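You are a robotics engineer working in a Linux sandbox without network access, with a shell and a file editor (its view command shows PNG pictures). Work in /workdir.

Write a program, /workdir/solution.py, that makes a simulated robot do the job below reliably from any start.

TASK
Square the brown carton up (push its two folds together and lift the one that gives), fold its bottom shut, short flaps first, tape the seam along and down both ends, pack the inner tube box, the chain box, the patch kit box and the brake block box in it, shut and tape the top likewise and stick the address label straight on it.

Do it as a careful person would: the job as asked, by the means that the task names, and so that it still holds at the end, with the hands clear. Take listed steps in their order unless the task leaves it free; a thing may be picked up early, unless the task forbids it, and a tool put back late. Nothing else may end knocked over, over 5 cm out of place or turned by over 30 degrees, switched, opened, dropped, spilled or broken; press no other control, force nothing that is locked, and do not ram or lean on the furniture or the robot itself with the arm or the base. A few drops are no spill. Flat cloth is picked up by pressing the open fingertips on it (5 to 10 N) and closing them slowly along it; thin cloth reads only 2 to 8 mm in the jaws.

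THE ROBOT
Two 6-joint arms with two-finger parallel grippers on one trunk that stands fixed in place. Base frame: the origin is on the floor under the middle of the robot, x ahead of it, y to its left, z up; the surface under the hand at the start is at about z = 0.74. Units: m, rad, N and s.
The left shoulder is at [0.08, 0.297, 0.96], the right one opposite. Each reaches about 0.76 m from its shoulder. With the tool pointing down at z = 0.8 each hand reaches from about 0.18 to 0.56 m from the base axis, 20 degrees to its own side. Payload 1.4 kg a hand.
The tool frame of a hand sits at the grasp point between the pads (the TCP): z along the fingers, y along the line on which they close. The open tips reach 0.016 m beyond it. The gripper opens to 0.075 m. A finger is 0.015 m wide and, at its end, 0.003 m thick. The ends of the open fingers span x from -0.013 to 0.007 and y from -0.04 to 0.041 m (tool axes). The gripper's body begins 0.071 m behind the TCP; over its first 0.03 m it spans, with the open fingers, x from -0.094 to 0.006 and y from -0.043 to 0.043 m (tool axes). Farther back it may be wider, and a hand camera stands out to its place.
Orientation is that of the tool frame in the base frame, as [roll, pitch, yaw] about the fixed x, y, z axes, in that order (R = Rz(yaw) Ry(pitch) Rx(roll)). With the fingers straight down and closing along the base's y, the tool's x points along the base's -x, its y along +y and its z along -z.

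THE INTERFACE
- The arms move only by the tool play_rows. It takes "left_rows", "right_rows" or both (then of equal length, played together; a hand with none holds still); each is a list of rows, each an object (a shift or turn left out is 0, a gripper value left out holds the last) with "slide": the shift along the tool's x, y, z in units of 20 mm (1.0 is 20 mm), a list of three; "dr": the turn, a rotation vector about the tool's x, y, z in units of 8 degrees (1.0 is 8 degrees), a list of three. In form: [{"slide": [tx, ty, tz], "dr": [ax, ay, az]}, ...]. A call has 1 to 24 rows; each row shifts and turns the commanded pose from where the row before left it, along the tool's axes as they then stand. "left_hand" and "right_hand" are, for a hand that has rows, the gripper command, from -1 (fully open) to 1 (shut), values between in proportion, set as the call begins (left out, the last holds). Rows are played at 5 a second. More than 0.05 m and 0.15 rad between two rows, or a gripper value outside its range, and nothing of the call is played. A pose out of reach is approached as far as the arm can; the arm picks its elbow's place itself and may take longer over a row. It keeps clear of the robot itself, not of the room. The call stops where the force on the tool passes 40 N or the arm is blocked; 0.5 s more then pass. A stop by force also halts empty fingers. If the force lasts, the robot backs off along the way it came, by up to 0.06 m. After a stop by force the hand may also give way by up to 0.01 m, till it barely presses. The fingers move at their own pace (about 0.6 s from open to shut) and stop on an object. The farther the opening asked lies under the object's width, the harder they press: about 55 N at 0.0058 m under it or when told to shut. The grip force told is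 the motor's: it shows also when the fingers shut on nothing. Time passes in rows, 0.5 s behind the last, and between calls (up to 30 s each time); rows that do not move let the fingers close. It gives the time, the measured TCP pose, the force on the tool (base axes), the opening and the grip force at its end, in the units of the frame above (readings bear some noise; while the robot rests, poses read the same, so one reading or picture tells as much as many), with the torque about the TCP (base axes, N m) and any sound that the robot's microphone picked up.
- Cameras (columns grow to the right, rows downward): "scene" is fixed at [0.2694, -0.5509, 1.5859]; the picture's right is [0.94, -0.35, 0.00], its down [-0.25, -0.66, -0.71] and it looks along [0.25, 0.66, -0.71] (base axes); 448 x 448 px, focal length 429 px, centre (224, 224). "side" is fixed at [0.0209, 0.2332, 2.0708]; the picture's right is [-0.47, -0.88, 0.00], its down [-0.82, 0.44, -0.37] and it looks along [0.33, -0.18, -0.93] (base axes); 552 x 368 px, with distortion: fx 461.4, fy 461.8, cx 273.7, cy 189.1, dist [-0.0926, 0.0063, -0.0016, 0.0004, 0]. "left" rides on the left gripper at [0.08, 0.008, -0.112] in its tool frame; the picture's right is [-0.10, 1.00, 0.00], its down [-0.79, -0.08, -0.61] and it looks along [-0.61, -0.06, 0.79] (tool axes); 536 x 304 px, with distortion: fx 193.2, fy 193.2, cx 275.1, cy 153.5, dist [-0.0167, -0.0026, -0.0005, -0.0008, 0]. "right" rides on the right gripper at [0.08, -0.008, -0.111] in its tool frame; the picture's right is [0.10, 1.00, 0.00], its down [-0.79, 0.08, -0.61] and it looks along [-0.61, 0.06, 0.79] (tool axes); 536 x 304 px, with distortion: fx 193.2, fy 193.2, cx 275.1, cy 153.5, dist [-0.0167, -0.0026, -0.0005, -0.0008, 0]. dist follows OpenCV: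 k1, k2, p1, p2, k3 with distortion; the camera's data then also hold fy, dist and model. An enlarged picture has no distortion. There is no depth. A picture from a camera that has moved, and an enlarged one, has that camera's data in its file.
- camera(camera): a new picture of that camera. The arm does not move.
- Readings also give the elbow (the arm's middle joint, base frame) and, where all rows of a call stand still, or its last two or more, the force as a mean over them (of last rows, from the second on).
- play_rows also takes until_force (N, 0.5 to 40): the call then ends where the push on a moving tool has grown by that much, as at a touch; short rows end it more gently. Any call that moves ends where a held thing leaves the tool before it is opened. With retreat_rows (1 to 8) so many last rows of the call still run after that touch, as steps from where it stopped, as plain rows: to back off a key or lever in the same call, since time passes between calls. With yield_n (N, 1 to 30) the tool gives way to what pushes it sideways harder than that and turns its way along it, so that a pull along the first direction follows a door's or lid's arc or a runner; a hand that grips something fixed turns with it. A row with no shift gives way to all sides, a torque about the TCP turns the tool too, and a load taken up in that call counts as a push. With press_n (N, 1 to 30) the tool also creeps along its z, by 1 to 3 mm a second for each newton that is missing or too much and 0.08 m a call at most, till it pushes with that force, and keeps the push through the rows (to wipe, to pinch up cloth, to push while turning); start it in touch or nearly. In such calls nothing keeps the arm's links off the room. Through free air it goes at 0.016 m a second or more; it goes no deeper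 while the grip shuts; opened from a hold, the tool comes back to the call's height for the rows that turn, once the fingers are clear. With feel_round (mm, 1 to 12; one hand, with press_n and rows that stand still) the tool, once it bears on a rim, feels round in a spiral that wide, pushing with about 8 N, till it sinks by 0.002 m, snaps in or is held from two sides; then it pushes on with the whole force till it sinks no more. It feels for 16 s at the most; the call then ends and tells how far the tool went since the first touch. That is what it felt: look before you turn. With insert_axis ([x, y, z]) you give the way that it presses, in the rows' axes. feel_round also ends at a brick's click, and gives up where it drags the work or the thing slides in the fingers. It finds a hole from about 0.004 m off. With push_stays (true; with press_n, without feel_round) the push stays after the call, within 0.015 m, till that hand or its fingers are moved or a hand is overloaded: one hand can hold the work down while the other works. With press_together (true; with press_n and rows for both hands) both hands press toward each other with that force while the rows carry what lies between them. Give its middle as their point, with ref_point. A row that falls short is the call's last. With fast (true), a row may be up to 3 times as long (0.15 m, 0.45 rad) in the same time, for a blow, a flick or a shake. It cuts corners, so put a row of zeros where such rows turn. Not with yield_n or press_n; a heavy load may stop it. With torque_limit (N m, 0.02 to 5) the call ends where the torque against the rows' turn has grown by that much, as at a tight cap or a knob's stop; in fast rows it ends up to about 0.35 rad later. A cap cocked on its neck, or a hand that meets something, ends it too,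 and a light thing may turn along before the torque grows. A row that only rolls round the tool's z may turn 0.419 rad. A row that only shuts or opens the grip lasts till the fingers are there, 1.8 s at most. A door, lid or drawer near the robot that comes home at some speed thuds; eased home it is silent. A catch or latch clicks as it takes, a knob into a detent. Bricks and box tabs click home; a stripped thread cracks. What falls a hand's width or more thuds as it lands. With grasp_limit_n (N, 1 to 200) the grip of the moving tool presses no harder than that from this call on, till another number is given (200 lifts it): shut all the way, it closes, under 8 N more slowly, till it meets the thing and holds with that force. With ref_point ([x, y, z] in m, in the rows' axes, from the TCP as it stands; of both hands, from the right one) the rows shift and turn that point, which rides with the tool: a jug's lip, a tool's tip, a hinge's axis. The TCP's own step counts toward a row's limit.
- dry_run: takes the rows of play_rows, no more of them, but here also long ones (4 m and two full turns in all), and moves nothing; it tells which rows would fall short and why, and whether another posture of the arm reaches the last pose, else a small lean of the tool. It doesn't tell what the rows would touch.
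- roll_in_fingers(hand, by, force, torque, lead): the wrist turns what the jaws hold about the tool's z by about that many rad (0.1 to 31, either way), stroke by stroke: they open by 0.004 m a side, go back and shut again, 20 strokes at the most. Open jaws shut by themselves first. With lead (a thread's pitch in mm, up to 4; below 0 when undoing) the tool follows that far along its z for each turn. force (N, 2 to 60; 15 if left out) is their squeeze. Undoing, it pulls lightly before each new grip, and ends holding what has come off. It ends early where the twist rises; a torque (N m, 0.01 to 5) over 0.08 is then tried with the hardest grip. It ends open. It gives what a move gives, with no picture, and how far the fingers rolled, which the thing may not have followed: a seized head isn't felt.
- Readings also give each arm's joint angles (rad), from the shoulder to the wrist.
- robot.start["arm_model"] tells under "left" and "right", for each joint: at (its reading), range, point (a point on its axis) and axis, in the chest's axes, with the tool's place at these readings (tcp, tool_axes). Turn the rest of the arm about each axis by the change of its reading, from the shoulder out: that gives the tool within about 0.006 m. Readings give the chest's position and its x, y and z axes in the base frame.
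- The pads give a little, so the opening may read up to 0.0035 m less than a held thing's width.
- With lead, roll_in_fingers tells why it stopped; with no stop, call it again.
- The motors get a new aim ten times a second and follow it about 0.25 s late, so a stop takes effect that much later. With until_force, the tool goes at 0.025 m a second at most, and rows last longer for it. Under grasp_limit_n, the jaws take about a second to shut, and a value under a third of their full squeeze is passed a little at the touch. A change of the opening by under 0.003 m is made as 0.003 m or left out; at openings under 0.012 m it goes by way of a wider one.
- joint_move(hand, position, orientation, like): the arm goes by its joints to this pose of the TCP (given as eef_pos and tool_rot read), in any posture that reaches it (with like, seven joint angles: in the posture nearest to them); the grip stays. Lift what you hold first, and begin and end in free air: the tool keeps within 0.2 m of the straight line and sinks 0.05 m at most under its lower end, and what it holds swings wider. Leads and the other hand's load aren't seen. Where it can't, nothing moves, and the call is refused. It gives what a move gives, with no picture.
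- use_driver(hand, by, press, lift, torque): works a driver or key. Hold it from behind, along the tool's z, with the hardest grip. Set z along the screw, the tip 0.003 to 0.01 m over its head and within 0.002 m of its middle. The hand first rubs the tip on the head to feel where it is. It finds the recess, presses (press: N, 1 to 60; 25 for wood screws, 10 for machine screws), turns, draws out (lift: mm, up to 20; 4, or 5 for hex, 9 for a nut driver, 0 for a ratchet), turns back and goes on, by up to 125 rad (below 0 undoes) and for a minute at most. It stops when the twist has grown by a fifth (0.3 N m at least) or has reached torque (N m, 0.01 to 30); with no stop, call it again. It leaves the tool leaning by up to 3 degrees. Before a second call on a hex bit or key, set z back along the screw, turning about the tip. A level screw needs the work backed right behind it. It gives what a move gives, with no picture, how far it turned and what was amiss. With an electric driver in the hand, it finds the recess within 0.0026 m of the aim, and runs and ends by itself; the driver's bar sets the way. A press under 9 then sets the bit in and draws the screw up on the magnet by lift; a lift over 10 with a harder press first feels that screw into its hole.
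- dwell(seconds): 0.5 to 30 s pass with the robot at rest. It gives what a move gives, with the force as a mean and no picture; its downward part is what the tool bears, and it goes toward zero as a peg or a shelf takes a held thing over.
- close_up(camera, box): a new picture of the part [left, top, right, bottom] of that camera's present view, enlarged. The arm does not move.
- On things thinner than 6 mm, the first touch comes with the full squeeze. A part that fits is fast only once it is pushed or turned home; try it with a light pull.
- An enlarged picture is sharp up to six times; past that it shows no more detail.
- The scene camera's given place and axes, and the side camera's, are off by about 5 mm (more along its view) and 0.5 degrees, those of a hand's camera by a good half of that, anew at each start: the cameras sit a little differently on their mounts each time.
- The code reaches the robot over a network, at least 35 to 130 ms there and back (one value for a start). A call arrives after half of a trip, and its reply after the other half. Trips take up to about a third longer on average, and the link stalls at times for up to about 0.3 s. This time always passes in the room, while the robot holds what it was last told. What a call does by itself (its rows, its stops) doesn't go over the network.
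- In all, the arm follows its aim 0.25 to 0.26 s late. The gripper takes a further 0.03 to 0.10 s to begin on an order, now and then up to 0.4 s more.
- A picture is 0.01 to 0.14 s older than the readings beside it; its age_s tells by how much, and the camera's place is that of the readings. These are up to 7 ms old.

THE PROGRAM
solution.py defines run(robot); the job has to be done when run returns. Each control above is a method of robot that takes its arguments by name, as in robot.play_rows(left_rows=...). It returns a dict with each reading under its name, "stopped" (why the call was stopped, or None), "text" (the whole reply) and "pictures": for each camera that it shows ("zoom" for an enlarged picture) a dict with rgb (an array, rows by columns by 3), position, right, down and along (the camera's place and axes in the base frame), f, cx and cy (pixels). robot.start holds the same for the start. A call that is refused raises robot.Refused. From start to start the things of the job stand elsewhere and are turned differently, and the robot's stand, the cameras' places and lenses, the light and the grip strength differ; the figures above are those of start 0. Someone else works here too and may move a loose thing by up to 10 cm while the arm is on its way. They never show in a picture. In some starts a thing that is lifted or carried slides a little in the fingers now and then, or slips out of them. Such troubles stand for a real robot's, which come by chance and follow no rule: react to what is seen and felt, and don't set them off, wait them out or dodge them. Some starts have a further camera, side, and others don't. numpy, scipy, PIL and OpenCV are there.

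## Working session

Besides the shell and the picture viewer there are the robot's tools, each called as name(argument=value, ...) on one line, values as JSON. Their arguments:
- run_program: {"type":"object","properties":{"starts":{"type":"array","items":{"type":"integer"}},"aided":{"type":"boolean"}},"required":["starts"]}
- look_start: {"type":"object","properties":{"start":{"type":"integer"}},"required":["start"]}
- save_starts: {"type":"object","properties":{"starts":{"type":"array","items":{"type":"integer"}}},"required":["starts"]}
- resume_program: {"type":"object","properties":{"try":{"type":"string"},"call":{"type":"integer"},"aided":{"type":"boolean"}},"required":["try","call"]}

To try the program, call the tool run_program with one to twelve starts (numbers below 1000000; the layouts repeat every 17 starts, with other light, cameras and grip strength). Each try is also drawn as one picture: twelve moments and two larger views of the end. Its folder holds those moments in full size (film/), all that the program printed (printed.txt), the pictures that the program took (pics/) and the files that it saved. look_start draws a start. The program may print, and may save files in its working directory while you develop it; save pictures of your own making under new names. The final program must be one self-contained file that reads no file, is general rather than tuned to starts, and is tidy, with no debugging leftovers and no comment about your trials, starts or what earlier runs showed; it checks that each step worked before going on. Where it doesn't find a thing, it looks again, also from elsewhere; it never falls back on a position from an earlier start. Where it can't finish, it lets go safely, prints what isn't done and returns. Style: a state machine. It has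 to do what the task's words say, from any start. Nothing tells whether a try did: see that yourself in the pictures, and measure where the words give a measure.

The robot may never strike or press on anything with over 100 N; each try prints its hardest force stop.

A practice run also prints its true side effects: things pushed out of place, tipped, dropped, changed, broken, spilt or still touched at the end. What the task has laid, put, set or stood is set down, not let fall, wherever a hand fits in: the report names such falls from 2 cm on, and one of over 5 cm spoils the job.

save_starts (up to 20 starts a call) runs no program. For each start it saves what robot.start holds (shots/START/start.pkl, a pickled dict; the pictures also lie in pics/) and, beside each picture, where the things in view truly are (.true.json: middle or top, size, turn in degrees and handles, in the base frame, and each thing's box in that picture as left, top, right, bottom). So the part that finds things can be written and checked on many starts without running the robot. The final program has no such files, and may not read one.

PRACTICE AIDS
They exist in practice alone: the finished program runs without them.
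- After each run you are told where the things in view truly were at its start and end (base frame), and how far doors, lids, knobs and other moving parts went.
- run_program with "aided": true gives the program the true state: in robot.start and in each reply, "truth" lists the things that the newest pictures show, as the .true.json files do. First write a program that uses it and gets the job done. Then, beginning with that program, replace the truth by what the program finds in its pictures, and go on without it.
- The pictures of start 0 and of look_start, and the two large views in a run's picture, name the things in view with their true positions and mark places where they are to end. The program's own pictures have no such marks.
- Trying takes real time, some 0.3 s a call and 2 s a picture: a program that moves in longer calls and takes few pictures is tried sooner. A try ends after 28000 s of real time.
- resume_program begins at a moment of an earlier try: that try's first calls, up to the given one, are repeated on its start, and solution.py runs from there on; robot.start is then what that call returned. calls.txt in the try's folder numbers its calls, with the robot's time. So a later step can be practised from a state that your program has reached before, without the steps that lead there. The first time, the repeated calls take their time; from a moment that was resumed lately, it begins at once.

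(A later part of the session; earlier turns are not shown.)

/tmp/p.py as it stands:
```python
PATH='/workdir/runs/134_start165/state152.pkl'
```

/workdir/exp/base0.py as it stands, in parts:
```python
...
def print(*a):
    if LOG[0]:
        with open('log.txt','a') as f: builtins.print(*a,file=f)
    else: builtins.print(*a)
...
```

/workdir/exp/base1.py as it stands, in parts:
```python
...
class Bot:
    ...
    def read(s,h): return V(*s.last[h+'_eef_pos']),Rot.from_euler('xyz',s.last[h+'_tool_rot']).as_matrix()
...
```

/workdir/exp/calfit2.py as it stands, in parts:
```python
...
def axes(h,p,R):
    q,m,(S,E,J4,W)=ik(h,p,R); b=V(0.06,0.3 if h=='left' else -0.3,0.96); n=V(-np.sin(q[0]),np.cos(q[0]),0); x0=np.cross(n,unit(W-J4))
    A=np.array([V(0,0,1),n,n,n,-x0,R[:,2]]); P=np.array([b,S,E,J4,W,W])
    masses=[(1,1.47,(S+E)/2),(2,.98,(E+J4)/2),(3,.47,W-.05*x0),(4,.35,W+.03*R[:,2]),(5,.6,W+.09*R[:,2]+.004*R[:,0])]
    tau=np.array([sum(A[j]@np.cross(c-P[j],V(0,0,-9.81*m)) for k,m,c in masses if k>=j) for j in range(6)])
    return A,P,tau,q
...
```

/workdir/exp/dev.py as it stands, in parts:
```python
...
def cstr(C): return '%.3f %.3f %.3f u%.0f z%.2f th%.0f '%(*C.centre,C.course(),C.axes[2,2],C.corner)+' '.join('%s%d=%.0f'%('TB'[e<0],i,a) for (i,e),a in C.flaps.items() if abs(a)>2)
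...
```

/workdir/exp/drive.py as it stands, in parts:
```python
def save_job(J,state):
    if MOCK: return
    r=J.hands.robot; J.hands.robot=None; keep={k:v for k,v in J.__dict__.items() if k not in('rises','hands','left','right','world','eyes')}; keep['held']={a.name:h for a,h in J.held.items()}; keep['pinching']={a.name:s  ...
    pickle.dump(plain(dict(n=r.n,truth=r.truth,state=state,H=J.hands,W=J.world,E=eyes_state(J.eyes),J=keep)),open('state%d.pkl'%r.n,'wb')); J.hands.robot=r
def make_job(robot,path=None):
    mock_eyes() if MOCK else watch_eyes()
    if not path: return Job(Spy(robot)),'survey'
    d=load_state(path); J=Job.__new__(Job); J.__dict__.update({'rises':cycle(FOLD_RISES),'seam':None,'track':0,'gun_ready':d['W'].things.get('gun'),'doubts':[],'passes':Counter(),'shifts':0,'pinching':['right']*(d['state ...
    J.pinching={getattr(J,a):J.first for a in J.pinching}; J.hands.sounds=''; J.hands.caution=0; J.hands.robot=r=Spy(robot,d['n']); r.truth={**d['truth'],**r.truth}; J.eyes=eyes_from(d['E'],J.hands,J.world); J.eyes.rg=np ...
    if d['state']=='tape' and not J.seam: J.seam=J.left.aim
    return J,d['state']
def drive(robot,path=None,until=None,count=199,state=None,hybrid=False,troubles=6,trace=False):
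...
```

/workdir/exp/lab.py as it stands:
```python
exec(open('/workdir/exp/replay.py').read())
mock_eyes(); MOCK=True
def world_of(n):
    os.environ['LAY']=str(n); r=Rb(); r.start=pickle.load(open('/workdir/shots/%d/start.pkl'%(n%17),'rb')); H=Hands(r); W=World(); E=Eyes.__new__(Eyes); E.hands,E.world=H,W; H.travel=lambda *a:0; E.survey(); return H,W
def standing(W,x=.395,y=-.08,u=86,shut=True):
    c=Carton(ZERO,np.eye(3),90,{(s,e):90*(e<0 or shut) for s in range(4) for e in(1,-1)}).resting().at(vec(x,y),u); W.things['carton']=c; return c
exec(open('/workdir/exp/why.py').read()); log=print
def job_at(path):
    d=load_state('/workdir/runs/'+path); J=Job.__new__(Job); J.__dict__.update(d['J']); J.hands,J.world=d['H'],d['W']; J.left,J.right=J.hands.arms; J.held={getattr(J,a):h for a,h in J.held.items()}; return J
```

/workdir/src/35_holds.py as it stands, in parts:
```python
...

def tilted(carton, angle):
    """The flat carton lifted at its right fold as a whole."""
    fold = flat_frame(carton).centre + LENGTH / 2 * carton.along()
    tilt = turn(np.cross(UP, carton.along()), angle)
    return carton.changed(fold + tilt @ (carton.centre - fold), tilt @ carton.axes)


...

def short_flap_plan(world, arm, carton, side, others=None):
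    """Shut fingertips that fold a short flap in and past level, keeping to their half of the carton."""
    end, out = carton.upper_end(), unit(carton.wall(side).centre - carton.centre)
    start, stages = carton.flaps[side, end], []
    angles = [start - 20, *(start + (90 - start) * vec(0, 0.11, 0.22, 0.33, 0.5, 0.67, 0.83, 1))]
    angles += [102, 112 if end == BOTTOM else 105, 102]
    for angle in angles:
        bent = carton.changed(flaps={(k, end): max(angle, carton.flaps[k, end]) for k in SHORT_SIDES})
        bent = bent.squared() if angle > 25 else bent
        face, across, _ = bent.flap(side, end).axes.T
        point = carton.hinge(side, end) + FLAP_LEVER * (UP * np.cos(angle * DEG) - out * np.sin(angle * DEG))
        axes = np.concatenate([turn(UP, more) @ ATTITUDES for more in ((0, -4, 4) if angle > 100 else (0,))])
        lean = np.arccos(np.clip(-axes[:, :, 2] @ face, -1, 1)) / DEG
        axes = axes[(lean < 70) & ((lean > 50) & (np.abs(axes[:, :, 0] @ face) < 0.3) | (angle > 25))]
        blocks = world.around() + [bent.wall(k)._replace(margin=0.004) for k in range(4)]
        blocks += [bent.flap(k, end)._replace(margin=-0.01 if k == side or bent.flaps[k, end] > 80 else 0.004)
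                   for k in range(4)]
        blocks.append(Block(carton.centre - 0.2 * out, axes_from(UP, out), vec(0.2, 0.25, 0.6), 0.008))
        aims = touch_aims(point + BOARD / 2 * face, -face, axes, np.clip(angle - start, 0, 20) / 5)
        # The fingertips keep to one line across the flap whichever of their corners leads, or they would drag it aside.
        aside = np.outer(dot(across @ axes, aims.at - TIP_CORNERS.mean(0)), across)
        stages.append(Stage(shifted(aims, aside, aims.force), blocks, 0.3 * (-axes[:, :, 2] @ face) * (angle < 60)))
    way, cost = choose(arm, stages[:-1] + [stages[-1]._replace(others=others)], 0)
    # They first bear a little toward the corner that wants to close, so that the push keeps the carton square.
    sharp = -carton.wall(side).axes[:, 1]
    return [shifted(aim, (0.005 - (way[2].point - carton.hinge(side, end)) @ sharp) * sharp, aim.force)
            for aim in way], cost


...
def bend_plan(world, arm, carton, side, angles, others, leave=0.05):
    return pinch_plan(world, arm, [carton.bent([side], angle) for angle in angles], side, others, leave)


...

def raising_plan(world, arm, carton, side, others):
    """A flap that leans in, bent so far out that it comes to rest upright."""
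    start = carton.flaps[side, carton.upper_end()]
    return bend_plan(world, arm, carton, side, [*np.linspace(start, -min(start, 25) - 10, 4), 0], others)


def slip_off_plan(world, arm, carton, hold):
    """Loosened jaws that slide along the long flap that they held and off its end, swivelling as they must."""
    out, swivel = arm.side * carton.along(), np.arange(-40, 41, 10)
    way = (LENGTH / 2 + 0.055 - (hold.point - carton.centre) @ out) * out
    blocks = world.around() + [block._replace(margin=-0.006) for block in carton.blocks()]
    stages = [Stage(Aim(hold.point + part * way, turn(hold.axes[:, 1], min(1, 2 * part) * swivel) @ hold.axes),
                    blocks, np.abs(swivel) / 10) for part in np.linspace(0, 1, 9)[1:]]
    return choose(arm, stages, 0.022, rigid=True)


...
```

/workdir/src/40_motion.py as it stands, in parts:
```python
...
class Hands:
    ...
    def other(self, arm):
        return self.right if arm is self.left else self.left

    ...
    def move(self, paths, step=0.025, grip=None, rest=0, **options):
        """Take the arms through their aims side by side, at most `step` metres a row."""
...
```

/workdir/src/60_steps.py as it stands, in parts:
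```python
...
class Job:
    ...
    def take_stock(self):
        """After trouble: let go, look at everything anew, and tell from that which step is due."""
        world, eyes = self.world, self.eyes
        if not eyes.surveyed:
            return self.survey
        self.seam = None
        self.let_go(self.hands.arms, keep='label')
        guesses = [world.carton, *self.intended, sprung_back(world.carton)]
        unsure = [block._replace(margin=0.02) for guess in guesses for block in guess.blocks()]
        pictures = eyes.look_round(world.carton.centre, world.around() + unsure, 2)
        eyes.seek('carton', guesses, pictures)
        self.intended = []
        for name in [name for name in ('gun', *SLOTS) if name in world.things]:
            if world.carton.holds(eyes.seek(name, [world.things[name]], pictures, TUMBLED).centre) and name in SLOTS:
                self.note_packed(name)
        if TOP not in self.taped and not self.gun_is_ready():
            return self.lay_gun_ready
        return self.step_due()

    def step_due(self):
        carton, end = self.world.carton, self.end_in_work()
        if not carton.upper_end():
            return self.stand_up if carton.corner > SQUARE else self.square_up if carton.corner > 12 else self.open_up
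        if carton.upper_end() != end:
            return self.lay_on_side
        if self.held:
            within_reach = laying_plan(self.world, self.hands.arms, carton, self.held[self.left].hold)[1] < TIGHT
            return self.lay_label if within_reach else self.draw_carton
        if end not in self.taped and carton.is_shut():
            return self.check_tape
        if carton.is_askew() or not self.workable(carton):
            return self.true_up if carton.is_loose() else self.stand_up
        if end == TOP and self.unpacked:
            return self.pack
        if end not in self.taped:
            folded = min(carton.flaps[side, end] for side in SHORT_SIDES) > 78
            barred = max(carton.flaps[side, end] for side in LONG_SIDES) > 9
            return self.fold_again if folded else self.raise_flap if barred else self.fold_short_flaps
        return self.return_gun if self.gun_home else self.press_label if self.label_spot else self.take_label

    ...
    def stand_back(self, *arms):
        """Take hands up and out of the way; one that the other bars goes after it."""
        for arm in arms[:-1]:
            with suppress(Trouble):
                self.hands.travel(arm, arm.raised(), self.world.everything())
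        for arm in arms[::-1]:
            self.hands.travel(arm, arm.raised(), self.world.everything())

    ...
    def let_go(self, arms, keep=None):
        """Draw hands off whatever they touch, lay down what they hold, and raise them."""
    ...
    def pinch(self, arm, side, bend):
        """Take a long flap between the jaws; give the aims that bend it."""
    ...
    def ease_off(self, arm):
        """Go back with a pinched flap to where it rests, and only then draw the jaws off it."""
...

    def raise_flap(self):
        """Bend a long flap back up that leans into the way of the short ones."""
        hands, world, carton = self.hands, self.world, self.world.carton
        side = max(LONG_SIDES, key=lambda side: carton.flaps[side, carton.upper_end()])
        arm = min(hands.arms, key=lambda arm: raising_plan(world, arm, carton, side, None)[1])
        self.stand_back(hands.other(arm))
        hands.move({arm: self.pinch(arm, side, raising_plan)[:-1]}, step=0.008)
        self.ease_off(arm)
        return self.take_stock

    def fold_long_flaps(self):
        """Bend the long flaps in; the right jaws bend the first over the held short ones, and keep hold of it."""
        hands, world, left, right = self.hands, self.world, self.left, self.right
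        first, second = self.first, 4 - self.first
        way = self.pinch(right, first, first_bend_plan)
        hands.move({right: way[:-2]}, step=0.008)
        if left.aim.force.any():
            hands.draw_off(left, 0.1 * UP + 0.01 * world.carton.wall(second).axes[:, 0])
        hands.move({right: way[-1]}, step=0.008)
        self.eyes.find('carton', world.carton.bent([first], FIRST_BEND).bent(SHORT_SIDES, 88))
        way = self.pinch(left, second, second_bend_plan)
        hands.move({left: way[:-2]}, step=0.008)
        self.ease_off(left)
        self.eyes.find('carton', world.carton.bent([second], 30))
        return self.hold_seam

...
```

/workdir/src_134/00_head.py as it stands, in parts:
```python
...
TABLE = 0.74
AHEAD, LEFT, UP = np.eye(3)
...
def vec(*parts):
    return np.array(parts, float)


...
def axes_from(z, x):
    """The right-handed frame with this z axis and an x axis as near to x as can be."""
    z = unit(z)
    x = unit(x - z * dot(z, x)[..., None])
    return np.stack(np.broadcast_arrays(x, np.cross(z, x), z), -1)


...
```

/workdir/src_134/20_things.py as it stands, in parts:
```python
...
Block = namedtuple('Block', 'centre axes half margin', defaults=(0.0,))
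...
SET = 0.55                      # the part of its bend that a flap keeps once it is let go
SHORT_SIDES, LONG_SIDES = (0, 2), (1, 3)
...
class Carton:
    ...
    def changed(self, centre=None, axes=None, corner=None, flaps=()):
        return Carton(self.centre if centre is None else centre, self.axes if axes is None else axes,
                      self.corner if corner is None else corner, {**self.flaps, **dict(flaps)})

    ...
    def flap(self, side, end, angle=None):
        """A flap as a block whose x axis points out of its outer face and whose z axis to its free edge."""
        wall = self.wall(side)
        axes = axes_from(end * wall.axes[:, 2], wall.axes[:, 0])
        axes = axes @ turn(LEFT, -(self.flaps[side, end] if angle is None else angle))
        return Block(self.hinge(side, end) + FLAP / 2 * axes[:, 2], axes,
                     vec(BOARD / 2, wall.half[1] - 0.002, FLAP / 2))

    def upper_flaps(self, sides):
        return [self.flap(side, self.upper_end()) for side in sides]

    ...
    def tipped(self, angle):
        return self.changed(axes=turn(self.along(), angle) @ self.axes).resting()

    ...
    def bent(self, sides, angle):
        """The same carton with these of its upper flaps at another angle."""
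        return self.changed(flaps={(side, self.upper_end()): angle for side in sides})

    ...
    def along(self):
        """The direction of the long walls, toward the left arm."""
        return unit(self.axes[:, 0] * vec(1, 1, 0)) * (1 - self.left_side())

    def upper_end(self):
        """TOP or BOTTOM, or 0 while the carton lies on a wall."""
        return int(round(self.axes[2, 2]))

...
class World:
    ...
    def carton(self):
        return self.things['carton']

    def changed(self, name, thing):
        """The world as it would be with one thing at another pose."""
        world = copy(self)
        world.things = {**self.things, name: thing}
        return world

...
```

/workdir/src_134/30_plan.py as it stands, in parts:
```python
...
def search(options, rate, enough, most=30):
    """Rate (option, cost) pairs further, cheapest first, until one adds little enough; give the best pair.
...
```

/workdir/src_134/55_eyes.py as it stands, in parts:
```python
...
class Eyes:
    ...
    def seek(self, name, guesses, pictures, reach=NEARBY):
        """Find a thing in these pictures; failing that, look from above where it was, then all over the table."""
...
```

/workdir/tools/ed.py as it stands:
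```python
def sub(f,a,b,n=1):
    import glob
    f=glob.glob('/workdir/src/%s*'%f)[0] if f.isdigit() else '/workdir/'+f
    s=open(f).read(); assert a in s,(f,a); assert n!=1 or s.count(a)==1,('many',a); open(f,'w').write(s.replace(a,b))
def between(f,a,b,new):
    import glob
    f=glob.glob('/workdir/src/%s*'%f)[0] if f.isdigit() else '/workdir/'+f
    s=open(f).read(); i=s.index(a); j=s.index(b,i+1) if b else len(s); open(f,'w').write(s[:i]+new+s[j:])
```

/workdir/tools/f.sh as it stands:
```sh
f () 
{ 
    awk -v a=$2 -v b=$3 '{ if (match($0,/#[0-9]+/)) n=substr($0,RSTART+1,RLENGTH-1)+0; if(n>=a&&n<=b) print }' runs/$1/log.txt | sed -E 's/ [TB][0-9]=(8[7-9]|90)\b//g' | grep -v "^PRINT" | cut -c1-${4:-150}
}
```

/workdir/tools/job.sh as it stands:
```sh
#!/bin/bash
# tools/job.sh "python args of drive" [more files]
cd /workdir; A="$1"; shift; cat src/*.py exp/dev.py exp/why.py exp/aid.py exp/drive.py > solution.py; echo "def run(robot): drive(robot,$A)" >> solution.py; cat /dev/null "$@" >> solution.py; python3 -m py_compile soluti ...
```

View /workdir/view/a.png

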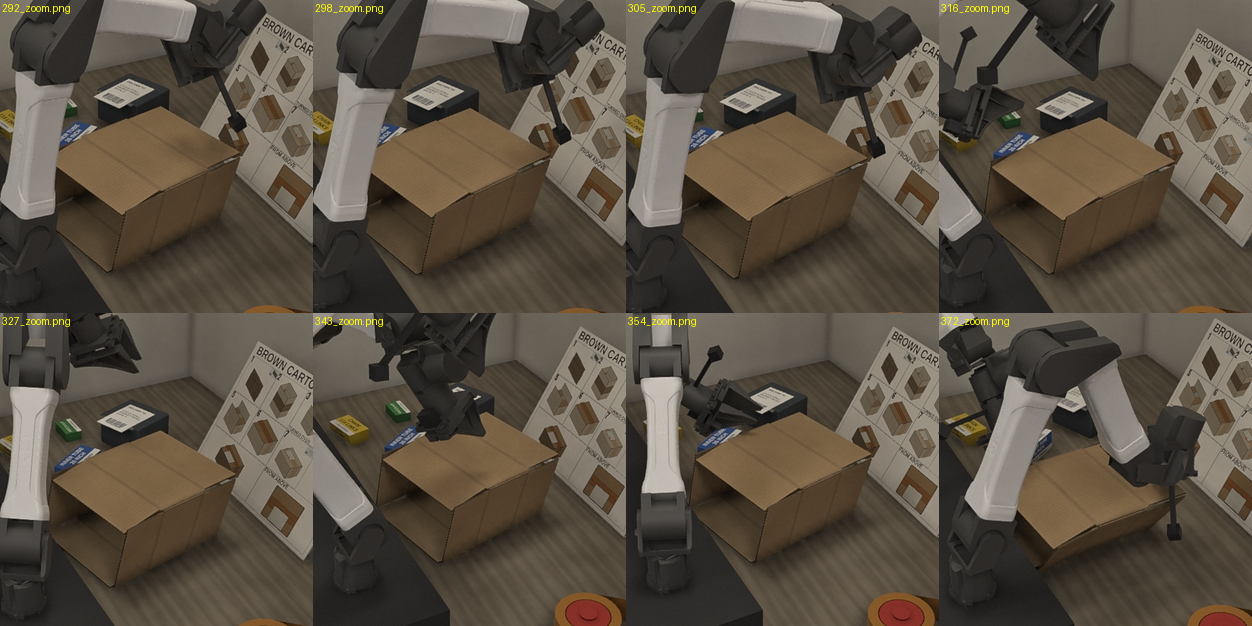

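```bash
cd /workdir; source tools/f.sh; f 136_start165 244 600 180 | grep -v " box \| gun " | head -40; diff <(head -246 runs/136*/calls.txt) <(head -246 runs/134_start165/calls.txt) | head
```

```text
=== #244 raise_flap t=426 cpu=0 
#255 pinch carton 0.362 -0.086 0.821 u102 z-0.00 th75 B1=11 B3=4 | off 15 slr 3.19/1.24 2s +46 -3 +49 yaw-19.1 th+13 B0+19 T1+3 B1-4 T2+3 <<<<96
#260 pinch carton 0.362 -0.086 0.821 u102 z-0.00 th75 B0=21 B1=11 B3=5 | off 17 slr 3.11/1.17 2s +46 +12 +49 yaw-20.4 th-14 B0+14 T1+3 B1-5 B2-7 <<<<99
#267 pinch carton 0.362 -0.086 0.821 u102 z-0.00 th75 B0=35 B1=11 B3=5 | off 17 slr 2.93/0.87 2s +52 +21 +49 yaw-16.6 th-42 B0-8 T1+3 B1+16 B2-11 B3+8 <<<<100
TROUBLE no posture serves to bend a flap #267 ['raise_flap:2675', 'pinch:2653', 'approach:2281', 'plan:2650', 'best_of:649']
pinch_plan right 6520 of 7: 1:[ 0.44 -0.13  0.96] sph28/50 -0mm; 1:[ 0.4  -0.18  0.96] sph8/50 -14mm; 1:[ 0.44 -0.13  0.96] sph28/50 -3mm; 2:[ 0.45 -0.13  0.96] sph28/50 -0mm; 2:[ 
=== #267 take_stock t=451 cpu=8 
#293 take_stock carton 0.362 -0.086 0.821 u102 z-0.00 th75 B0=26 B1=11 B3=13 | off 4 lslr 11.28/4.20 5s +51 +21 +49 yaw-15.0 th-43 T1+3 B1+16 B2-11 <<<<97
#293 take_stock carton 0.362 -0.086 0.821 u102 z-0.00 th75 B0=55 B1=11 | off 207 lslr 14.27/2.00 2s -5 -32 +49 yaw+59.7 th-40 T1+3 B1+29 B2+91 <<<<148
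=== #293 stand_up t=507 cpu=21 
TROUBLE the left arm has no free way #294 ['stand_up:2590', 'carry:2537', 'approach:2283', 'travel:1495', 'route:1484']
l [0.256 0.307 1.194] err [-2 -1 -2] dq [-0.1 -0.2  0.1  0.3 -0.3 -0.1] F [-0.5 -0.4  0.3] w 0.0000
r [ 0.262 -0.296  1.192] err [-2  1  1] dq [ 0.1 -0.1  0.1  0.4  0.3  0.4] F [-0.4  0.4 -0.1] w 0.0340
=== #294 take_stock t=529 cpu=31 
#318 take_stock carton 0.362 -0.086 0.821 u102 z-0.00 th75 B0=55 B1=11 | off 11 lslr 14.97/1.29 3s -1 -26 +49 yaw+57.5 th-38 T1+3 B1+29 B2+91 <<<<142
#318 take_stock carton 0.362 -0.086 0.821 u102 z-0.00 th75 B0=40 B1=11 | off 1 lslr 15.26/1.72 1s -2 -26 +49 yaw+57.4 th-38 T1+3 B1+24 B2+92 <<<<142
=== #318 stand_up t=577 cpu=42 
#329 carry carton 0.326 -0.100 0.809 u94 z0.00 th53 B1=15 B2=-7 | off 11 slr 3.10/1.00 1s +31 -5 +61 yaw+67.2 th-16 B0+40 B1+20 B2+97 <<<<170
TROUBLE the carton has not stayed square #329 ['stand_up:2590', 'carry:2539']
l [ 0.219 -0.073  0.865] err [-1  1 -1] dq [-0.2  0.4  0.4  2.8  1.2 -0.1] F [ 0.  -1.6 -5.6] w 0.0000
r [ 0.5   -0.152  0.867] err [0 0 1] dq [ 0.1 -0.2 -0.2 -0.4 -0.7 -0.3] F [ 2.2  1.4 -1. ] w 0.0000
=== #329 take_stock t=609 cpu=51 
#360 take_stock carton 0.324 -0.090 0.814 u94 z0.00 th61 B0=40 B1=12 B2=-4 | off 3 lslr 15.38/3.21 3s +33 -16 +57 yaw+68.6 th-19 B1+22 B2+94 <<<<171
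#360 take_stock carton 0.324 -0.090 0.814 u94 z0.00 th61 B0=35 B1=12 B2=-4 B3=-10 | off 6 lslr 15.71/2.51 1s +37 -12 +57 yaw+68.8 th-14 B1+78 B2+94 <<<<172
=== #360 stand_up t=683 cpu=60 
#369 carry carton 0.308 -0.111 0.802 u101 z-0.01 th46 B1=10 B2=-5 | off 24 slr 3.23/1.30 1s +64 +18 +68 yaw+67.2 th+0 B0+41 B1+80 B2+95 B3-23 <<<<197
#379 carry carton 0.310 -0.112 0.801 u101 z-0.01 th46 B1=10 B2=-5 | off 12 slr 2.65/1.47 1s +72 +20 +69 yaw+66.1 th+0 B0+43 B1+80 B2+95 B3-27 <<<<201
TROUBLE the carton has not stayed square #379 ['stand_up:2590', 'carry:2539']
l [ 0.229 -0.079  0.863] err [ 0 -1  0] dq [ 0.   0.2  0.2  0.3  1.1 -0.6] F [ 1.5 -1.2 -2.7] w 0.0000
r [ 0.512 -0.116  0.861] err [-1 -1 -2] dq [-0.1  0.   0.3  0.4  0.3  0.6] F [-0.9 -0.7  0.4] w 0.0000
=== #379 take_stock t=723 cpu=72 
#409 take_stock carton 0.310 -0.098 0.811 u100 z-0.00 th58 B0=43 B1=10 B2=-3 B3=-26 | off 7 lslr 16.17/3.94 3s +74 +11 +59 yaw+67.4 th-14 B0-8 T1+5 B1+80 B2+108 B3-4 <<<<197
#409 take_stock carton 0.310 -0.098 0.811 u100 z-0.00 th58 B0=35 B1=10 B2=-3 B3=-10 | off 4 lslr 16.30/4.02 1s +71 +9 +59 yaw+67.6 th-15 T1+5 B1+80 B2+93 <<<<194
=== #409 stand_up t=795 cpu=81 
#419 carry carton 0.308 -0.118 0.801 u101 z-0.00 th45 B1=9 B2=-4 | off 14 slr 2.42/1.36 1s +80 +26 +70 yaw+63.1 th-1 B0+35 T1+5 B1+81 B2+94 B3-11 <<<<204
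#427 carry carton 0.312 -0.116 0.801 u99 z0.00 th45 B1=9 | off 7 slr 2.75/1.40 1s +77 +21 +70 yaw+62.3 th+1 B0+35 T1+5 B1+81 B3-11 <<<<199
TROUBLE the carton has not stayed square #427 ['stand_up:2590', 'carry:2539']
l [ 0.245 -0.067  0.863] err [ 0 -1 -1] dq [-0.1 -0.  -0.1  0.5 -0.3  0.4] F [-0.5  0.4  0.2] w 0.0000
r [ 0.528 -0.123  0.864] err [1 1 1] dq [ 0.1 -0.3  0.3 -0.2  0.3  0.5] F [-0.4  0.2  0.4] w 0.0000
=== #427 take_stock t=833 cpu=92 
188,189c188,189
< 188 315.1 s camera
< 189 315.2 s close_up
---
> 188 315.2 s camera
> 189 315.3 s close_up
195,246c195,246
< 195 327.5 s play_rows
< 196 328.3 s joint_move
< 197 328.3 s camera
```

```bash
cd /workdir/tools; python3 - <<'EOF'
from ed import *
sub('35','''def tilted(carton''','''def toppled(carton):
    """The poses into which the carton can fall, if it stands."""
    poses = [(carton.tipped(90 * way), way * np.cross(carton.along(), UP)) for way in (1, -1) if carton.upper_end()]
    return [pose.changed(pose.centre + (carton.centre[2] + pose.centre[2] - 2 * TABLE) * aside)
            for pose, aside in poses]


def tilted(carton''')
sub('60',"eyes.seek('carton', guesses, pictures)","eyes.seek('carton', guesses + toppled(world.carton), pictures)")
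EOF
cd ..; grep "===" runs/134_start156/log.txt | head -8; cat > exp/x_bend.py <<'EOF'
def run(robot):
    J,st=make_job(robot,PATH); hands,world=J.hands,J.world
    for side,angle in ((1,30),(3,45)):
        def bend(world,arm,carton,side,others): return bend_plan(world,arm,carton,side,[*np.linspace(carton.flaps[side,carton.upper_end()],angle,4),SET*angle],others)
        arm=min(hands.arms,key=lambda a:bend(world,a,world.carton,side,None)[1]); J.stand_back(hands.other(arm))
        hands.move({arm:J.pinch(arm,side,bend)[:-2]},step=.008); J.ease_off(arm)
    save_job(J,'take_stock')
    drive(robot,'state%d.pkl'%hands.robot.n,until='tape',troubles=3)
EOF
N=$(grep "===.*fold_short" runs/134_start156/log.txt | head -1 | sed 's/=== #//; s/ .*//'); echo $N; echo "PATH='/workdir/runs/134_start156/state$N.pkl'" > /tmp/p.py; tools/job.sh None /tmp/p.py exp/x_bend.py; cat > /tmp/t.py <<EOF
exec(open('/workdir/exp/lab.py').read())
J=job_at('134_start156/state$N.pkl'); c=J.world.carton; print(cstr(c),[cstr(p) for p in toppled(c)], c.axes[:,2], [p.axes[:,2] for p in toppled(c)])
for sh,a,b in((0,15,0),(0,0,15),(0,15,25),(70,50,50),(70,36,0),(70,0,36)):
    k=c.bent(SHORT_SIDES,sh).bent([1],a).bent([3],b)
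    print(sh,a,b,[[round(raising_plan(J.world,arm,k,s,None)[1],1) for arm in J.hands.arms] for s in LONG_SIDES])
EOF
OMP_NUM_THREADS=1 python3 /tmp/t.py
```

```text
=== #0 survey t=0 cpu=0 
=== #66 lay_gun_ready t=112 cpu=41 
=== #100 open_up t=175 cpu=43 
=== #157 square_up t=249 cpu=50 
=== #177 stand_up t=282 cpu=53 
=== #194 true_up t=342 cpu=87 
=== #217 fold_short_flaps t=398 cpu=113 
=== #248 fold_long_flaps t=447 cpu=120 
217
0.399 -0.115 0.870 u89 z-1.00 th89 T1=2 B2=4 T3=4 B3=4 ['0.613 -0.120 0.824 u89 z-0.00 th89 T1=2 B2=4 T3=4 B3=4', '0.185 -0.110 0.823 u89 z0.00 th89 T1=2 B2=4 T3=4 B3=4'] [ 0.  0. -1.] [array([-1.   ,  0.024, -0.   ]), array([ 1.   , -0.024,  0.   ])]
0 15 0 [[np.float64(59.3), np.float64(88.2)], [np.float64(0.9), np.float64(0.9)]]
0 0 15 [[np.float64(0.9), np.float64(0.9)], [np.float64(0.9), np.float64(0.9)]]
0 15 25 [[np.float64(59.3), np.float64(88.2)], [np.float64(0.9), np.float64(1.0)]]
70 50 50 [[np.float64(1.0), np.float64(5812.0)], [np.float64(1.0), np.float64(5805.0)]]
70 36 0 [[np.float64(0.9), np.float64(88.8)], [np.float64(0.9), np.float64(0.8)]]
70 0 36 [[np.float64(0.9), np.float64(0.9)], [np.float64(0.9), np.float64(1.4)]]
```

resume_program(try="134_start156", call=217, aided=true)

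```text
start 156: the program ran to its end; ended at 808 s after 192 calls; force stops 0; side effects: spares carton left bottom is still touched; picture: runs/137_start156/film.png
truly, at the start (base frame, m): brown carton middle [0.45, -0.09, 0.742], turned -90.0 degrees; inner tube box middle [0.461, 0.283, 0.761], turned -176.0 degrees; brown carton inside top [0.405, -0.09, 0.823], turned -90.0 degrees; chain box middle [0.363, 0.169, 0.755], turned -29.0 degrees; patch kit box middle [0.5, 0.062, 0.752], turned 15.0 degrees; brake block box middle [0.51, 0.15, 0.755], turned -72.0 degrees; address label middle [0.625, 0.14, 0.815], turned -90.0 degrees; brown carton left bottom flap middle [0.363, -0.06, 0.748], turned to 0.0 degrees (shut 90.0, open 0.0); brown carton front bottom flap middle [0.359, -0.09, 0.742], turned to 0.0 degrees (shut 90.0, open 0.0); brown carton back bottom flap middle [0.359, -0.25, 0.751], turned to 0.0 degrees (shut 90.0, open 0.0); brown carton left wall middle [0.45, -0.06, 0.748], turned to 2.0 degrees (shut 90.0, open 0.0); brown carton right bottom flap middle [0.362, -0.28, 0.745], turned to -0.0 degrees (shut 90.0, open 0.0); brown carton back wall middle [0.45, -0.25, 0.751], turned to 178.0 degrees (shut 90.0, open 0.0); brown carton right wall middle [0.45, -0.28, 0.745], turned to 2.0 degrees (shut 90.0, open 0.0); brown carton left top flap middle [0.537, -0.06, 0.748], turned to 0.0 degrees (shut 90.0, open 0.0); brown carton front top flap middle [0.541, -0.09, 0.742], turned to 0.0 degrees (shut 90.0, open 0.0)
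truly, at the end (base frame, m): brown carton middle [0.377, -0.099, 0.879], turned -91.0 degrees; inner tube box middle [0.461, 0.283, 0.761], turned -176.0 degrees; brown carton inside top [0.462, -0.1, 0.917], turned -91.0 degrees; chain box middle [0.363, 0.169, 0.755], turned -29.0 degrees; patch kit box middle [0.5, 0.062, 0.752], turned 15.0 degrees; brake block box middle [0.51, 0.15, 0.755], turned -72.0 degrees; address label middle [0.625, 0.14, 0.815], turned -90.0 degrees; brown carton left bottom flap middle [0.466, 0.001, 0.96], turned to 3.3 degrees (shut 90.0, open 0.0); brown carton back bottom flap middle [0.534, -0.117, 0.957], turned to 18.0 degrees (shut 90.0, open 0.0); brown carton front bottom flap middle [0.385, -0.099, 0.97], turned to 0.8 degrees (shut 90.0, open 0.0); brown carton left wall middle [0.46, 0.004, 0.873], turned to 84.1 degrees (shut 90.0, open 0.0); brown carton back wall middle [0.54, -0.117, 0.867], turned to 95.9 degrees (shut 90.0, open 0.0); brown carton right bottom flap middle [0.463, -0.221, 0.96], turned to -1.5 degrees (shut 90.0, open 0.0); brown carton left top flap middle [0.453, 0.004, 0.786], turned to -0.4 degrees (shut 90.0, open 0.0); brown carton right wall middle [0.457, -0.22, 0.873], turned to 84.1 degrees (shut 90.0, open 0.0); brown carton back top flap middle [0.522, -0.117, 0.778], turned to 16.2 degrees (shut 90.0, open 0.0)
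truly, parts that move: brown carton left bottom flap turns from 90 (shut) to 0 (open) degrees: 0 at the start, -5.4 to 4.4 on the way, 3.3 at the end; brown carton front bottom flap turns from 90 (shut) to 0 (open) degrees: 0 at the start, 0 to 10.4 on the way, 0.8 at the end; brown carton back bottom flap turns from 90 (shut) to 0 (open) degrees: 0 at the start, 0 to 43.5 on the way, 18 at the end; brown carton left wall turns from 90 (shut) to 0 (open) degrees: 2 at the start, 2 to 135 on the way, 84.1 at the end; brown carton right bottom flap turns from 90 (shut) to 0 (open) degrees: -0 at the start, -3.7 to 2.8 on the way, -1.5 at the end; brown carton back wall turns from 90 (shut) to 0 (open) degrees: 178 at the start, 45 to 178 on the way, 95.9 at the end; brown carton right wall turns from 90 (shut) to 0 (open) degrees: 2 at the start, 2 to 135 on the way, 84.1 at the end; brown carton left top flap turns from 90 (shut) to 0 (open) degrees: 0 at the start, -2.4 to 0 on the way, -0.4 at the end
raise_flap: the jaws missed a flap
raise_flap: no posture serves to bend a flap
raise_flap: no posture serves to bend a flap
raise_flap: the jaws missed a flap
```

```bash
cd /workdir; source tools/f.sh; f 137_start156 217 600 180 | grep -v " box \| gun " | head -40
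```

```text
#227 pinch carton 0.398 -0.115 0.871 u89 z-1.00 th88 T3=4 | off 1 slr 4.16/0.12 1s +1 -0 -1 yaw-0.0 th-0 T1+3 B2-3 
#243 pinch carton 0.399 -0.114 0.871 u88 z-1.00 th88 T1=4 B1=11 | off 1 slr 4.10/0.11 1s +1 -0 -1 yaw+0.2 th+0 T3+3 
=== #249 take_stock t=453 cpu=3 
#277 _sight carton 0.427 -0.151 0.871 u87 z-1.00 th83 T1=4 B1=11 | off 49 lslr 14.86/0.64 9s +2 +2 -1 yaw-0.0 th+0 B2-3 
#277 take_stock carton 0.427 -0.151 0.871 u87 z-1.00 th83 T1=4 B1=11 | off 49 lslr 14.86/0.64 9s +2 +2 -1 yaw-0.0 th+0 B2-3 
#277 _sight carton 0.427 -0.151 0.871 u87 z-1.00 th83 T1=4 B1=11 | off 0 lslr 14.93/0.64 2s +2 +2 -1 yaw-0.0 th+0 B2-3 
#277 take_stock carton 0.427 -0.151 0.871 u87 z-1.00 th83 T1=4 B1=11 | off 0 lslr 14.93/0.64 2s +2 +2 -1 yaw-0.0 th+0 B2-3 
=== #277 true_up t=515 cpu=21 
#287 _sight carton 0.427 -0.151 0.871 u87 z-1.00 th83 T1=4 B1=11 | off 1 slr 2.69/0.09 1s +2 +1 -1 yaw+0.2 th+1 B0+8 
#287 true_up carton 0.427 -0.151 0.871 u87 z-1.00 th83 T1=4 B1=11 | off 1 slr 2.69/0.09 1s +2 +1 -1 yaw+0.2 th+1 B0+8 
#295 _sight carton 0.427 -0.151 0.871 u87 z-1.00 th83 T1=6 B1=11 | off 1 slr 2.74/0.06 1s +2 +0 -1 yaw+0.1 th-0 B2+4 
#295 true_up carton 0.427 -0.151 0.871 u87 z-1.00 th83 T1=6 B1=11 | off 1 slr 2.74/0.06 1s +2 +0 -1 yaw+0.1 th-0 B2+4 
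#303 _sight carton 0.427 -0.151 0.871 u87 z-1.00 th83 T1=7 B1=11 | off 1 slr 2.77/0.08 1s +2 -0 -1 yaw+0.3 th-1 B0+3 B2+4 
#303 true_up carton 0.427 -0.151 0.871 u87 z-1.00 th83 T1=7 B1=11 | off 1 slr 2.77/0.08 1s +2 -0 -1 yaw+0.3 th-1 B0+3 B2+4 
#312 _sight carton 0.400 -0.118 0.871 u89 z-1.00 th92 T1=4 B1=11 | off 11 slr 2.83/0.09 1s +2 +1 -1 yaw+0.5 th-0 B2-4 
#312 true_up carton 0.400 -0.118 0.871 u89 z-1.00 th92 T1=4 B1=11 | off 11 slr 2.83/0.09 1s +2 +1 -1 yaw+0.5 th-0 B2-4 
=== #312 raise_flap t=584 cpu=48 
#321 _sight carton 0.400 -0.117 0.871 u89 z-1.00 th92 T1=3 B1=11 | off 2 slr 4.45/0.19 1s +1 +0 -1 yaw+0.1 th-0 B1-3 B2-4 
#321 pinch carton 0.400 -0.117 0.871 u89 z-1.00 th92 T1=3 B1=11 | off 2 slr 4.45/0.19 1s +1 +0 -1 yaw+0.1 th-0 B1-3 B2-4 
TROUBLE the jaws missed a flap #323 ['raise_flap:2682', 'pinch:2663']
l [0.279 0.307 1.188] err [-2  0  0] dq [ 0.2  0.2 -0.4  0.8 -0.8  0.5] F [-0.9 -0.5  0.5] w 0.0248
r [ 0.481 -0.016  0.992] err [ 9  4 15] dq [ 0.2  0.8  0.4  3.1 -0.5  0.7] F [-0.8  2.  -3.8] w 0.0000
=== #323 take_stock t=606 cpu=50 
#350 _sight carton 0.427 -0.108 0.871 u90 z-1.00 th85 T0=-3 T1=5 B1=18 | off 31 lslr 15.21/0.61 8s +1 -1 -1 yaw+0.2 th+0  
#350 take_stock carton 0.427 -0.108 0.871 u90 z-1.00 th85 T0=-3 T1=5 B1=18 | off 31 lslr 15.21/0.61 8s +1 -1 -1 yaw+0.2 th+0  
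#350 _sight carton 0.427 -0.108 0.871 u90 z-1.00 th85 T0=-2 T1=5 B1=18 T3=2 | off 0 lslr 15.36/0.63 2s +1 -1 -1 yaw+0.2 th-0  
#350 take_stock carton 0.427 -0.108 0.871 u90 z-1.00 th85 T0=-2 T1=5 B1=18 T3=2 | off 0 lslr 15.36/0.63 2s +1 -1 -1 yaw+0.2 th-0  
=== #350 raise_flap t=663 cpu=66 
TROUBLE no posture serves to bend a flap #350 ['raise_flap:2682', 'pinch:2660', 'approach:2288', 'plan:2657', 'best_of:649']
pinch_plan right 6576 of 7: 1:[ 0.5  -0.12  0.96] sph28/50 -0mm; 1:[ 0.43 -0.22  0.96] sph28/50 -6mm; 1:[ 0.5  -0.12  0.96] sph28/50 -3mm; 2:[ 0.51 -0.12  0.96] sph28/50 -0mm; 2:[ 
pinch_plan left 5789 of 7: 1:[0.43 0.   0.96] sph26/50 -11mm; 2:[0.43 0.   0.96] sph26/50 -3mm; 5:[0.43 0.   0.96] sph26/50 -2mm
=== #350 take_stock t=663 cpu=66 
#374 _sight carton 0.427 -0.108 0.871 u90 z-1.00 th85 T1=5 B1=18 T3=2 | off 2 lslr 17.45/0.47 6s +2 +1 -1 yaw+0.1 th-0  
#374 take_stock carton 0.427 -0.108 0.871 u90 z-1.00 th85 T1=5 B1=18 T3=2 | off 2 lslr 17.45/0.47 6s +2 +1 -1 yaw+0.1 th-0  
#374 _sight carton 0.427 -0.108 0.871 u90 z-1.00 th85 T1=5 B1=18 | off 0 lslr 17.49/0.46 2s +2 +1 -1 yaw+0.1 th-0  
#374 take_stock carton 0.427 -0.108 0.871 u90 z-1.00 th85 T1=5 B1=18 | off 0 lslr 17.49/0.46 2s +2 +1 -1 yaw+0.1 th-0  
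=== #374 raise_flap t=721 cpu=80 
TROUBLE no posture serves to bend a flap #374 ['raise_flap:2682', 'pinch:2660', 'approach:2288', 'plan:2657', 'best_of:649']
pinch_plan right 5804 of 7: 1:[ 0.5  -0.11  0.96] sph28/50 -0mm; 1:[ 0.43 -0.22  0.96] sph28/50 -6mm; 1:[ 0.5  -0.11  0.96] sph28/50 -3mm; 2:[ 0.51 -0.11  0.96] sph28/50 -0mm; 2:[ 
pinch_plan left 5789 of 7: 1:[0.43 0.01 0.96] sph26/50 -11mm; 2:[0.43 0.01 0.96] sph26/50 -3mm; 5:[0.43 0.01 0.96] sph26/50 -2mm
```

```bash
cd /workdir/tools; python3 - <<'EOF'
from ed import *
between('35',"def raising_plan(","def slip_off_plan(",'''def raising_plan(world, arm, carton, side, others):
    """A long flap, held on this hand's half of the carton and bent so far out that it comes to rest upright."""
    start, world = carton.flaps[side, carton.upper_end()], copy(world)
    world.walls = world.walls + [other_half(carton, arm.side * carton.along())]
    world.walls += [flap._replace(margin=0.008 * flap.axes[2, 2]) for flap in carton.upper_flaps(SHORT_SIDES)]
    return search([(most, (35 - most) / 2) for most in (35, 25, 15)], lambda most: bend_plan(
        world, arm, carton, side, [*np.linspace(start, -min(1.7 * start, most), 4), 0], others), 5)


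''')
sub('35',"blocks.append(Block(carton.centre - 0.2 * out, axes_from(UP, out), vec(0.2, 0.25, 0.6), 0.008))","blocks.append(other_half(carton, out))")
sub('35',"def short_flap_plan(",'''def other_half(carton, out):
    """The room that is left to the other hand by one that works on this side of the carton."""
    return Block(carton.centre - 0.2 * out, axes_from(UP, out), vec(0.2, 0.25, 0.6), 0.008)


def short_flap_plan(''')
between('60',"    def raise_flap(self):","    def fold_long_flaps(self):",'''    def raise_flaps(self):
        """Bend long flaps up that lean into the way of the short ones; each hand holds the carton for the other."""
        def cost(sides):
            return sum(raising_plan(self.world, arm, self.world.carton, side, None)[1] for arm, side in sides)

        sides = min((list(zip(self.hands.arms, order)) for order in (LONG_SIDES, LONG_SIDES[::-1])), key=cost)
        self.hands.move({arm: self.pinch(arm, side, raising_plan)[:-1] for arm, side in sides}, step=0.008)
        return self.take_stock

''')
sub('60',"self.raise_flap if","self.raise_flaps if")
EOF
cd ..; cat > /tmp/t.py <<EOF
exec(open('/workdir/exp/lab.py').read())
for st in('134_start156/state217.pkl','134_start165/state244.pkl'):
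  J=job_at(st); c=J.world.carton
  for sh,a,b in((0,15,0),(0,0,15),(0,15,25),(70,50,50),(70,36,0),(70,0,36)):
    k=c.bent(SHORT_SIDES,sh).bent([1],a).bent([3],b)
    print(sh,a,b,[[int(raising_plan(J.world,arm,k,s,None)[1]) for arm in J.hands.arms] for s in LONG_SIDES])
EOF
OMP_NUM_THREADS=1 python3 /tmp/t.py
```

```text
0 15 0 [[5791, 11], [0, 0]]
0 0 15 [[0, 0], [0, 1]]
0 15 25 [[5791, 11], [1, 1]]
70 50 50 [[1, 11], [0, 10108]]
70 36 0 [[0, 11], [0, 0]]
70 0 36 [[0, 0], [0, 6513]]
0 15 0 [[7244, 68], [0, 0]]
0 0 15 [[1, 0], [0, 0]]
0 15 25 [[7244, 68], [1, 59]]
70 50 50 [[1, 12], [1, 5783]]
70 36 0 [[1, 6], [0, 0]]
70 0 36 [[0, 0], [0, 1]]
```

```bash
cd /workdir; cat > exp/x_bend.py <<'EOF'
def run(robot):
    J,st=make_job(robot,PATH); hands,world=J.hands,J.world; ways={}
    for arm,side,angle in ((J.left,3,22),(J.right,1,35)):
        def bend(world,arm,carton,side,others):
            world=copy(world); world.walls=world.walls+[other_half(carton, arm.side * carton.along())]+[flap._replace(margin=0.008) for flap in carton.upper_flaps(SHORT_SIDES)]
            return bend_plan(world,arm,carton,side,[*np.linspace(carton.flaps[side,carton.upper_end()],angle,4),SET*angle],others)
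        ways[arm]=J.pinch(arm,side,bend)[:-1]
    hands.move(ways,step=.008); J.let_go(hands.arms)
    save_job(J,'take_stock'); global watch_eyes; watch_eyes=lambda:0
    drive(robot,'state%d.pkl'%hands.robot.n,until='tape',troubles=2)
EOF
tools/job.sh None /tmp/p.py exp/x_bend.py
```

```text
(no output)
```

resume_program(try="134_start156", call=217, aided=true)

```text
start 156: the program ran to its end; ended at 856 s after 245 calls; force stops 0; side effects: spares carton back bottom is still touched; spares carton front bottom is still touched; picture: runs/138_start156/film.png
truly, at the start (base frame, m): brown carton middle [0.45, -0.09, 0.742], turned -90.0 degrees; inner tube box middle [0.461, 0.283, 0.761], turned -176.0 degrees; brown carton inside top [0.405, -0.09, 0.823], turned -90.0 degrees; chain box middle [0.363, 0.169, 0.755], turned -29.0 degrees; patch kit box middle [0.5, 0.062, 0.752], turned 15.0 degrees; brake block box middle [0.51, 0.15, 0.755], turned -72.0 degrees; address label middle [0.625, 0.14, 0.815], turned -90.0 degrees; brown carton left bottom flap middle [0.363, -0.06, 0.748], turned to 0.0 degrees (shut 90.0, open 0.0); brown carton front bottom flap middle [0.359, -0.09, 0.742], turned to 0.0 degrees (shut 90.0, open 0.0); brown carton back bottom flap middle [0.359, -0.25, 0.751], turned to 0.0 degrees (shut 90.0, open 0.0); brown carton left wall middle [0.45, -0.06, 0.748], turned to 2.0 degrees (shut 90.0, open 0.0); brown carton right bottom flap middle [0.362, -0.28, 0.745], turned to -0.0 degrees (shut 90.0, open 0.0); brown carton back wall middle [0.45, -0.25, 0.751], turned to 178.0 degrees (shut 90.0, open 0.0); brown carton right wall middle [0.45, -0.28, 0.745], turned to 2.0 degrees (shut 90.0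, open 0.0); brown carton left top flap middle [0.537, -0.06, 0.748], turned to 0.0 degrees (shut 90.0, open 0.0); brown carton front top flap middle [0.541, -0.09, 0.742], turned to 0.0 degrees (shut 90.0, open 0.0)
truly, at the end (base frame, m): brown carton middle [0.332, -0.116, 0.871], turned -92.0 degrees; inner tube box middle [0.461, 0.283, 0.761], turned -176.0 degrees; brown carton inside top [0.413, -0.119, 0.916], turned -92.0 degrees; chain box middle [0.363, 0.169, 0.755], turned -29.0 degrees; patch kit box middle [0.5, 0.062, 0.752], turned 15.0 degrees; brake block box middle [0.51, 0.15, 0.755], turned -72.0 degrees; address label middle [0.625, 0.14, 0.815], turned -90.0 degrees; brown carton left bottom flap middle [0.415, -0.05, 0.918], turned to 90.0 degrees (shut 90.0, open 0.0); brown carton front bottom flap middle [0.372, -0.118, 0.922], turned to 89.8 degrees (shut 90.0, open 0.0); brown carton left wall middle [0.417, -0.009, 0.871], turned to 88.2 degrees (shut 90.0, open 0.0); brown carton right wall middle [0.41, -0.233, 0.871], turned to 88.2 degrees (shut 90.0, open 0.0); brown carton right bottom flap middle [0.412, -0.192, 0.918], turned to 90.0 degrees (shut 90.0, open 0.0); brown carton back bottom flap middle [0.455, -0.125, 0.922], turned to 90.3 degrees (shut 90.0, open 0.0); brown carton back wall middle [0.495, -0.126, 0.871], turned to 91.7 degrees (shut 90.0, open 0.0); brown carton left top flap middle [0.417, -0.009, 0.784], turned to 0.0 degrees (shut 90.0, open 0.0); brown carton right top flap middle [0.41, -0.233, 0.784], turned to -0.0 degrees (shut 90.0, open 0.0)
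truly, parts that move: brown carton left bottom flap turns from 90 (shut) to 0 (open) degrees: 0 at the start, 0 to 111.5 on the way, 90 at the end; brown carton front bottom flap turns from 90 (shut) to 0 (open) degrees: 0 at the start, -1.7 to 89.8 on the way, 89.8 at the end; brown carton back bottom flap turns from 90 (shut) to 0 (open) degrees: 0 at the start, -1.9 to 90.3 on the way, 90.3 at the end; brown carton left wall turns from 90 (shut) to 0 (open) degrees: 2 at the start, 2 to 88.5 on the way, 88.2 at the end; brown carton right bottom flap turns from 90 (shut) to 0 (open) degrees: -0 at the start, -1.2 to 104.4 on the way, 90 at the end; brown carton back wall turns from 90 (shut) to 0 (open) degrees: 178 at the start, 91.5 to 178 on the way, 91.7 at the end; brown carton right wall turns from 90 (shut) to 0 (open) degrees: 2 at the start, 2 to 88.5 on the way, 88.2 at the end; brown carton left top flap turns from 90 (shut) to 0 (open) degrees: 0 at the start, 0 to 0 on the way, 0 at the end
```

```bash
cd /workdir; source tools/f.sh; f 138_start156 217 600 180 | grep -v " box \| gun " | head -40
```

```text
#223 pinch carton 0.398 -0.115 0.871 u89 z-1.00 th88 T1=2 | off 1 slr 2.98/0.10 1s +1 -1 -1 yaw-0.1 th+0 T1+3 B2+4 B3+7 
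#233 pinch carton 0.400 -0.114 0.872 u89 z-1.00 th88 T1=5 B3=2 | off 4 slr 4.85/0.10 1s +2 +0 -1 yaw+0.2 th-0 B0+5 B3+3 
=== #249 take_stock t=452 cpu=3 
#274 take_stock carton 0.399 -0.115 0.871 u89 z-1.00 th88 T1=5 B1=13 B3=6 | off 2 lslr 15.82/0.70 8s +2 -0 -1 yaw+0.3 th-0 T1-4 
#274 take_stock carton 0.399 -0.115 0.871 u89 z-1.00 th88 B1=13 B3=6 | off 0 lslr 15.77/0.69 2s +2 -0 -1 yaw+0.3 th-0  
=== #274 raise_flaps t=505 cpu=20 
#283 pinch carton 0.399 -0.115 0.871 u89 z-1.00 th88 B1=13 B3=6 | off 2 slr 4.90/0.17 1s +1 -1 -1 yaw-0.3 th+1  
#293 pinch carton 0.401 -0.115 0.871 u89 z-1.00 th88 T1=3 B1=13 B3=6 | off 5 slr 5.29/0.09 0s +2 -2 -1 yaw-0.1 th-0 B0+10 T3+3 <<<<10
=== #296 take_stock t=553 cpu=22 
#333 take_stock carton 0.397 -0.113 0.871 u89 z-1.00 th86 T1=4 | off 9 lslr 17.74/0.70 6s +1 +3 -1 yaw-0.0 th-0 T1-4 B2-3 B3+5 
#333 take_stock carton 0.397 -0.113 0.871 u89 z-1.00 th86  | off 0 lslr 17.89/0.62 2s +2 +3 -1 yaw-0.1 th-0 B2-4 
=== #383 fold_short_flaps t=742 cpu=42 
#394 fold_short_flaps carton 0.397 -0.113 0.871 u89 z-1.00 th86  | off 3 slr 5.41/0.12 1s -0 +1 -1 yaw+0.2 th-1 B3+3 
#398 fold_short_flaps carton 0.398 -0.116 0.871 u90 z-1.00 th85 B0=15 T1=2 B2=17 | off 6 slr 5.39/0.13 1s -2 +0 -1 yaw+0.9 th-0 T0+3 B2-5 B3+6 
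#404 confirm carton 0.398 -0.117 0.871 u89 z-1.00 th88 T0=3 B0=62 B2=103 | off 7 slr 4.90/0.10 1s +4 +1 -1 yaw-0.2 th+1 B3+3 
#415 confirm carton 0.397 -0.116 0.871 u89 z-1.00 th88 B0=103 B2=103 | off 4 slr 7.20/0.05 0s +3 +0 -1 yaw+0.1 th+1 B0-8 T1+4 
=== #415 fold_long_flaps t=790 cpu=48 
#424 pinch carton 0.397 -0.116 0.871 u89 z-1.00 th88 B0=103 B2=103 | off 2 slr 7.41/0.05 0s +1 +2 -1 yaw+0.3 th-0 T0-8 B0+6 T1+4 
#432 fold_long_flaps carton 0.397 -0.116 0.872 u89 z-1.00 th88 T0=-7 B1=64 | off 1 slr 3.03/0.12 1s +1 +1 -1 yaw+0.0 th+0 T1+3 
#438 pinch carton 0.397 -0.116 0.871 u89 z-1.00 th88 T0=-8 B1=65 | off 1 slr 2.30/0.09 1s +2 +0 -1 yaw-0.0 th+0 T1+3 
#447 fold_long_flaps carton 0.399 -0.115 0.872 u89 z-1.00 th88 T0=-8 B1=65 T3=-3 B3=30 | off 2 slr 3.30/0.10 1s +1 -1 -1 yaw-0.2 th+0 T1+3 
=== #447 hold_seam t=836 cpu=51 
#462 hold_seam carton 0.408 -0.120 0.871 u88 z-1.00 th88 T1=4 T3=-3 | off 10 slr 4.99/0.10 0s +1 +2 -1 yaw+0.1 th-0 T0-8 <<<<8
=== end #462
```

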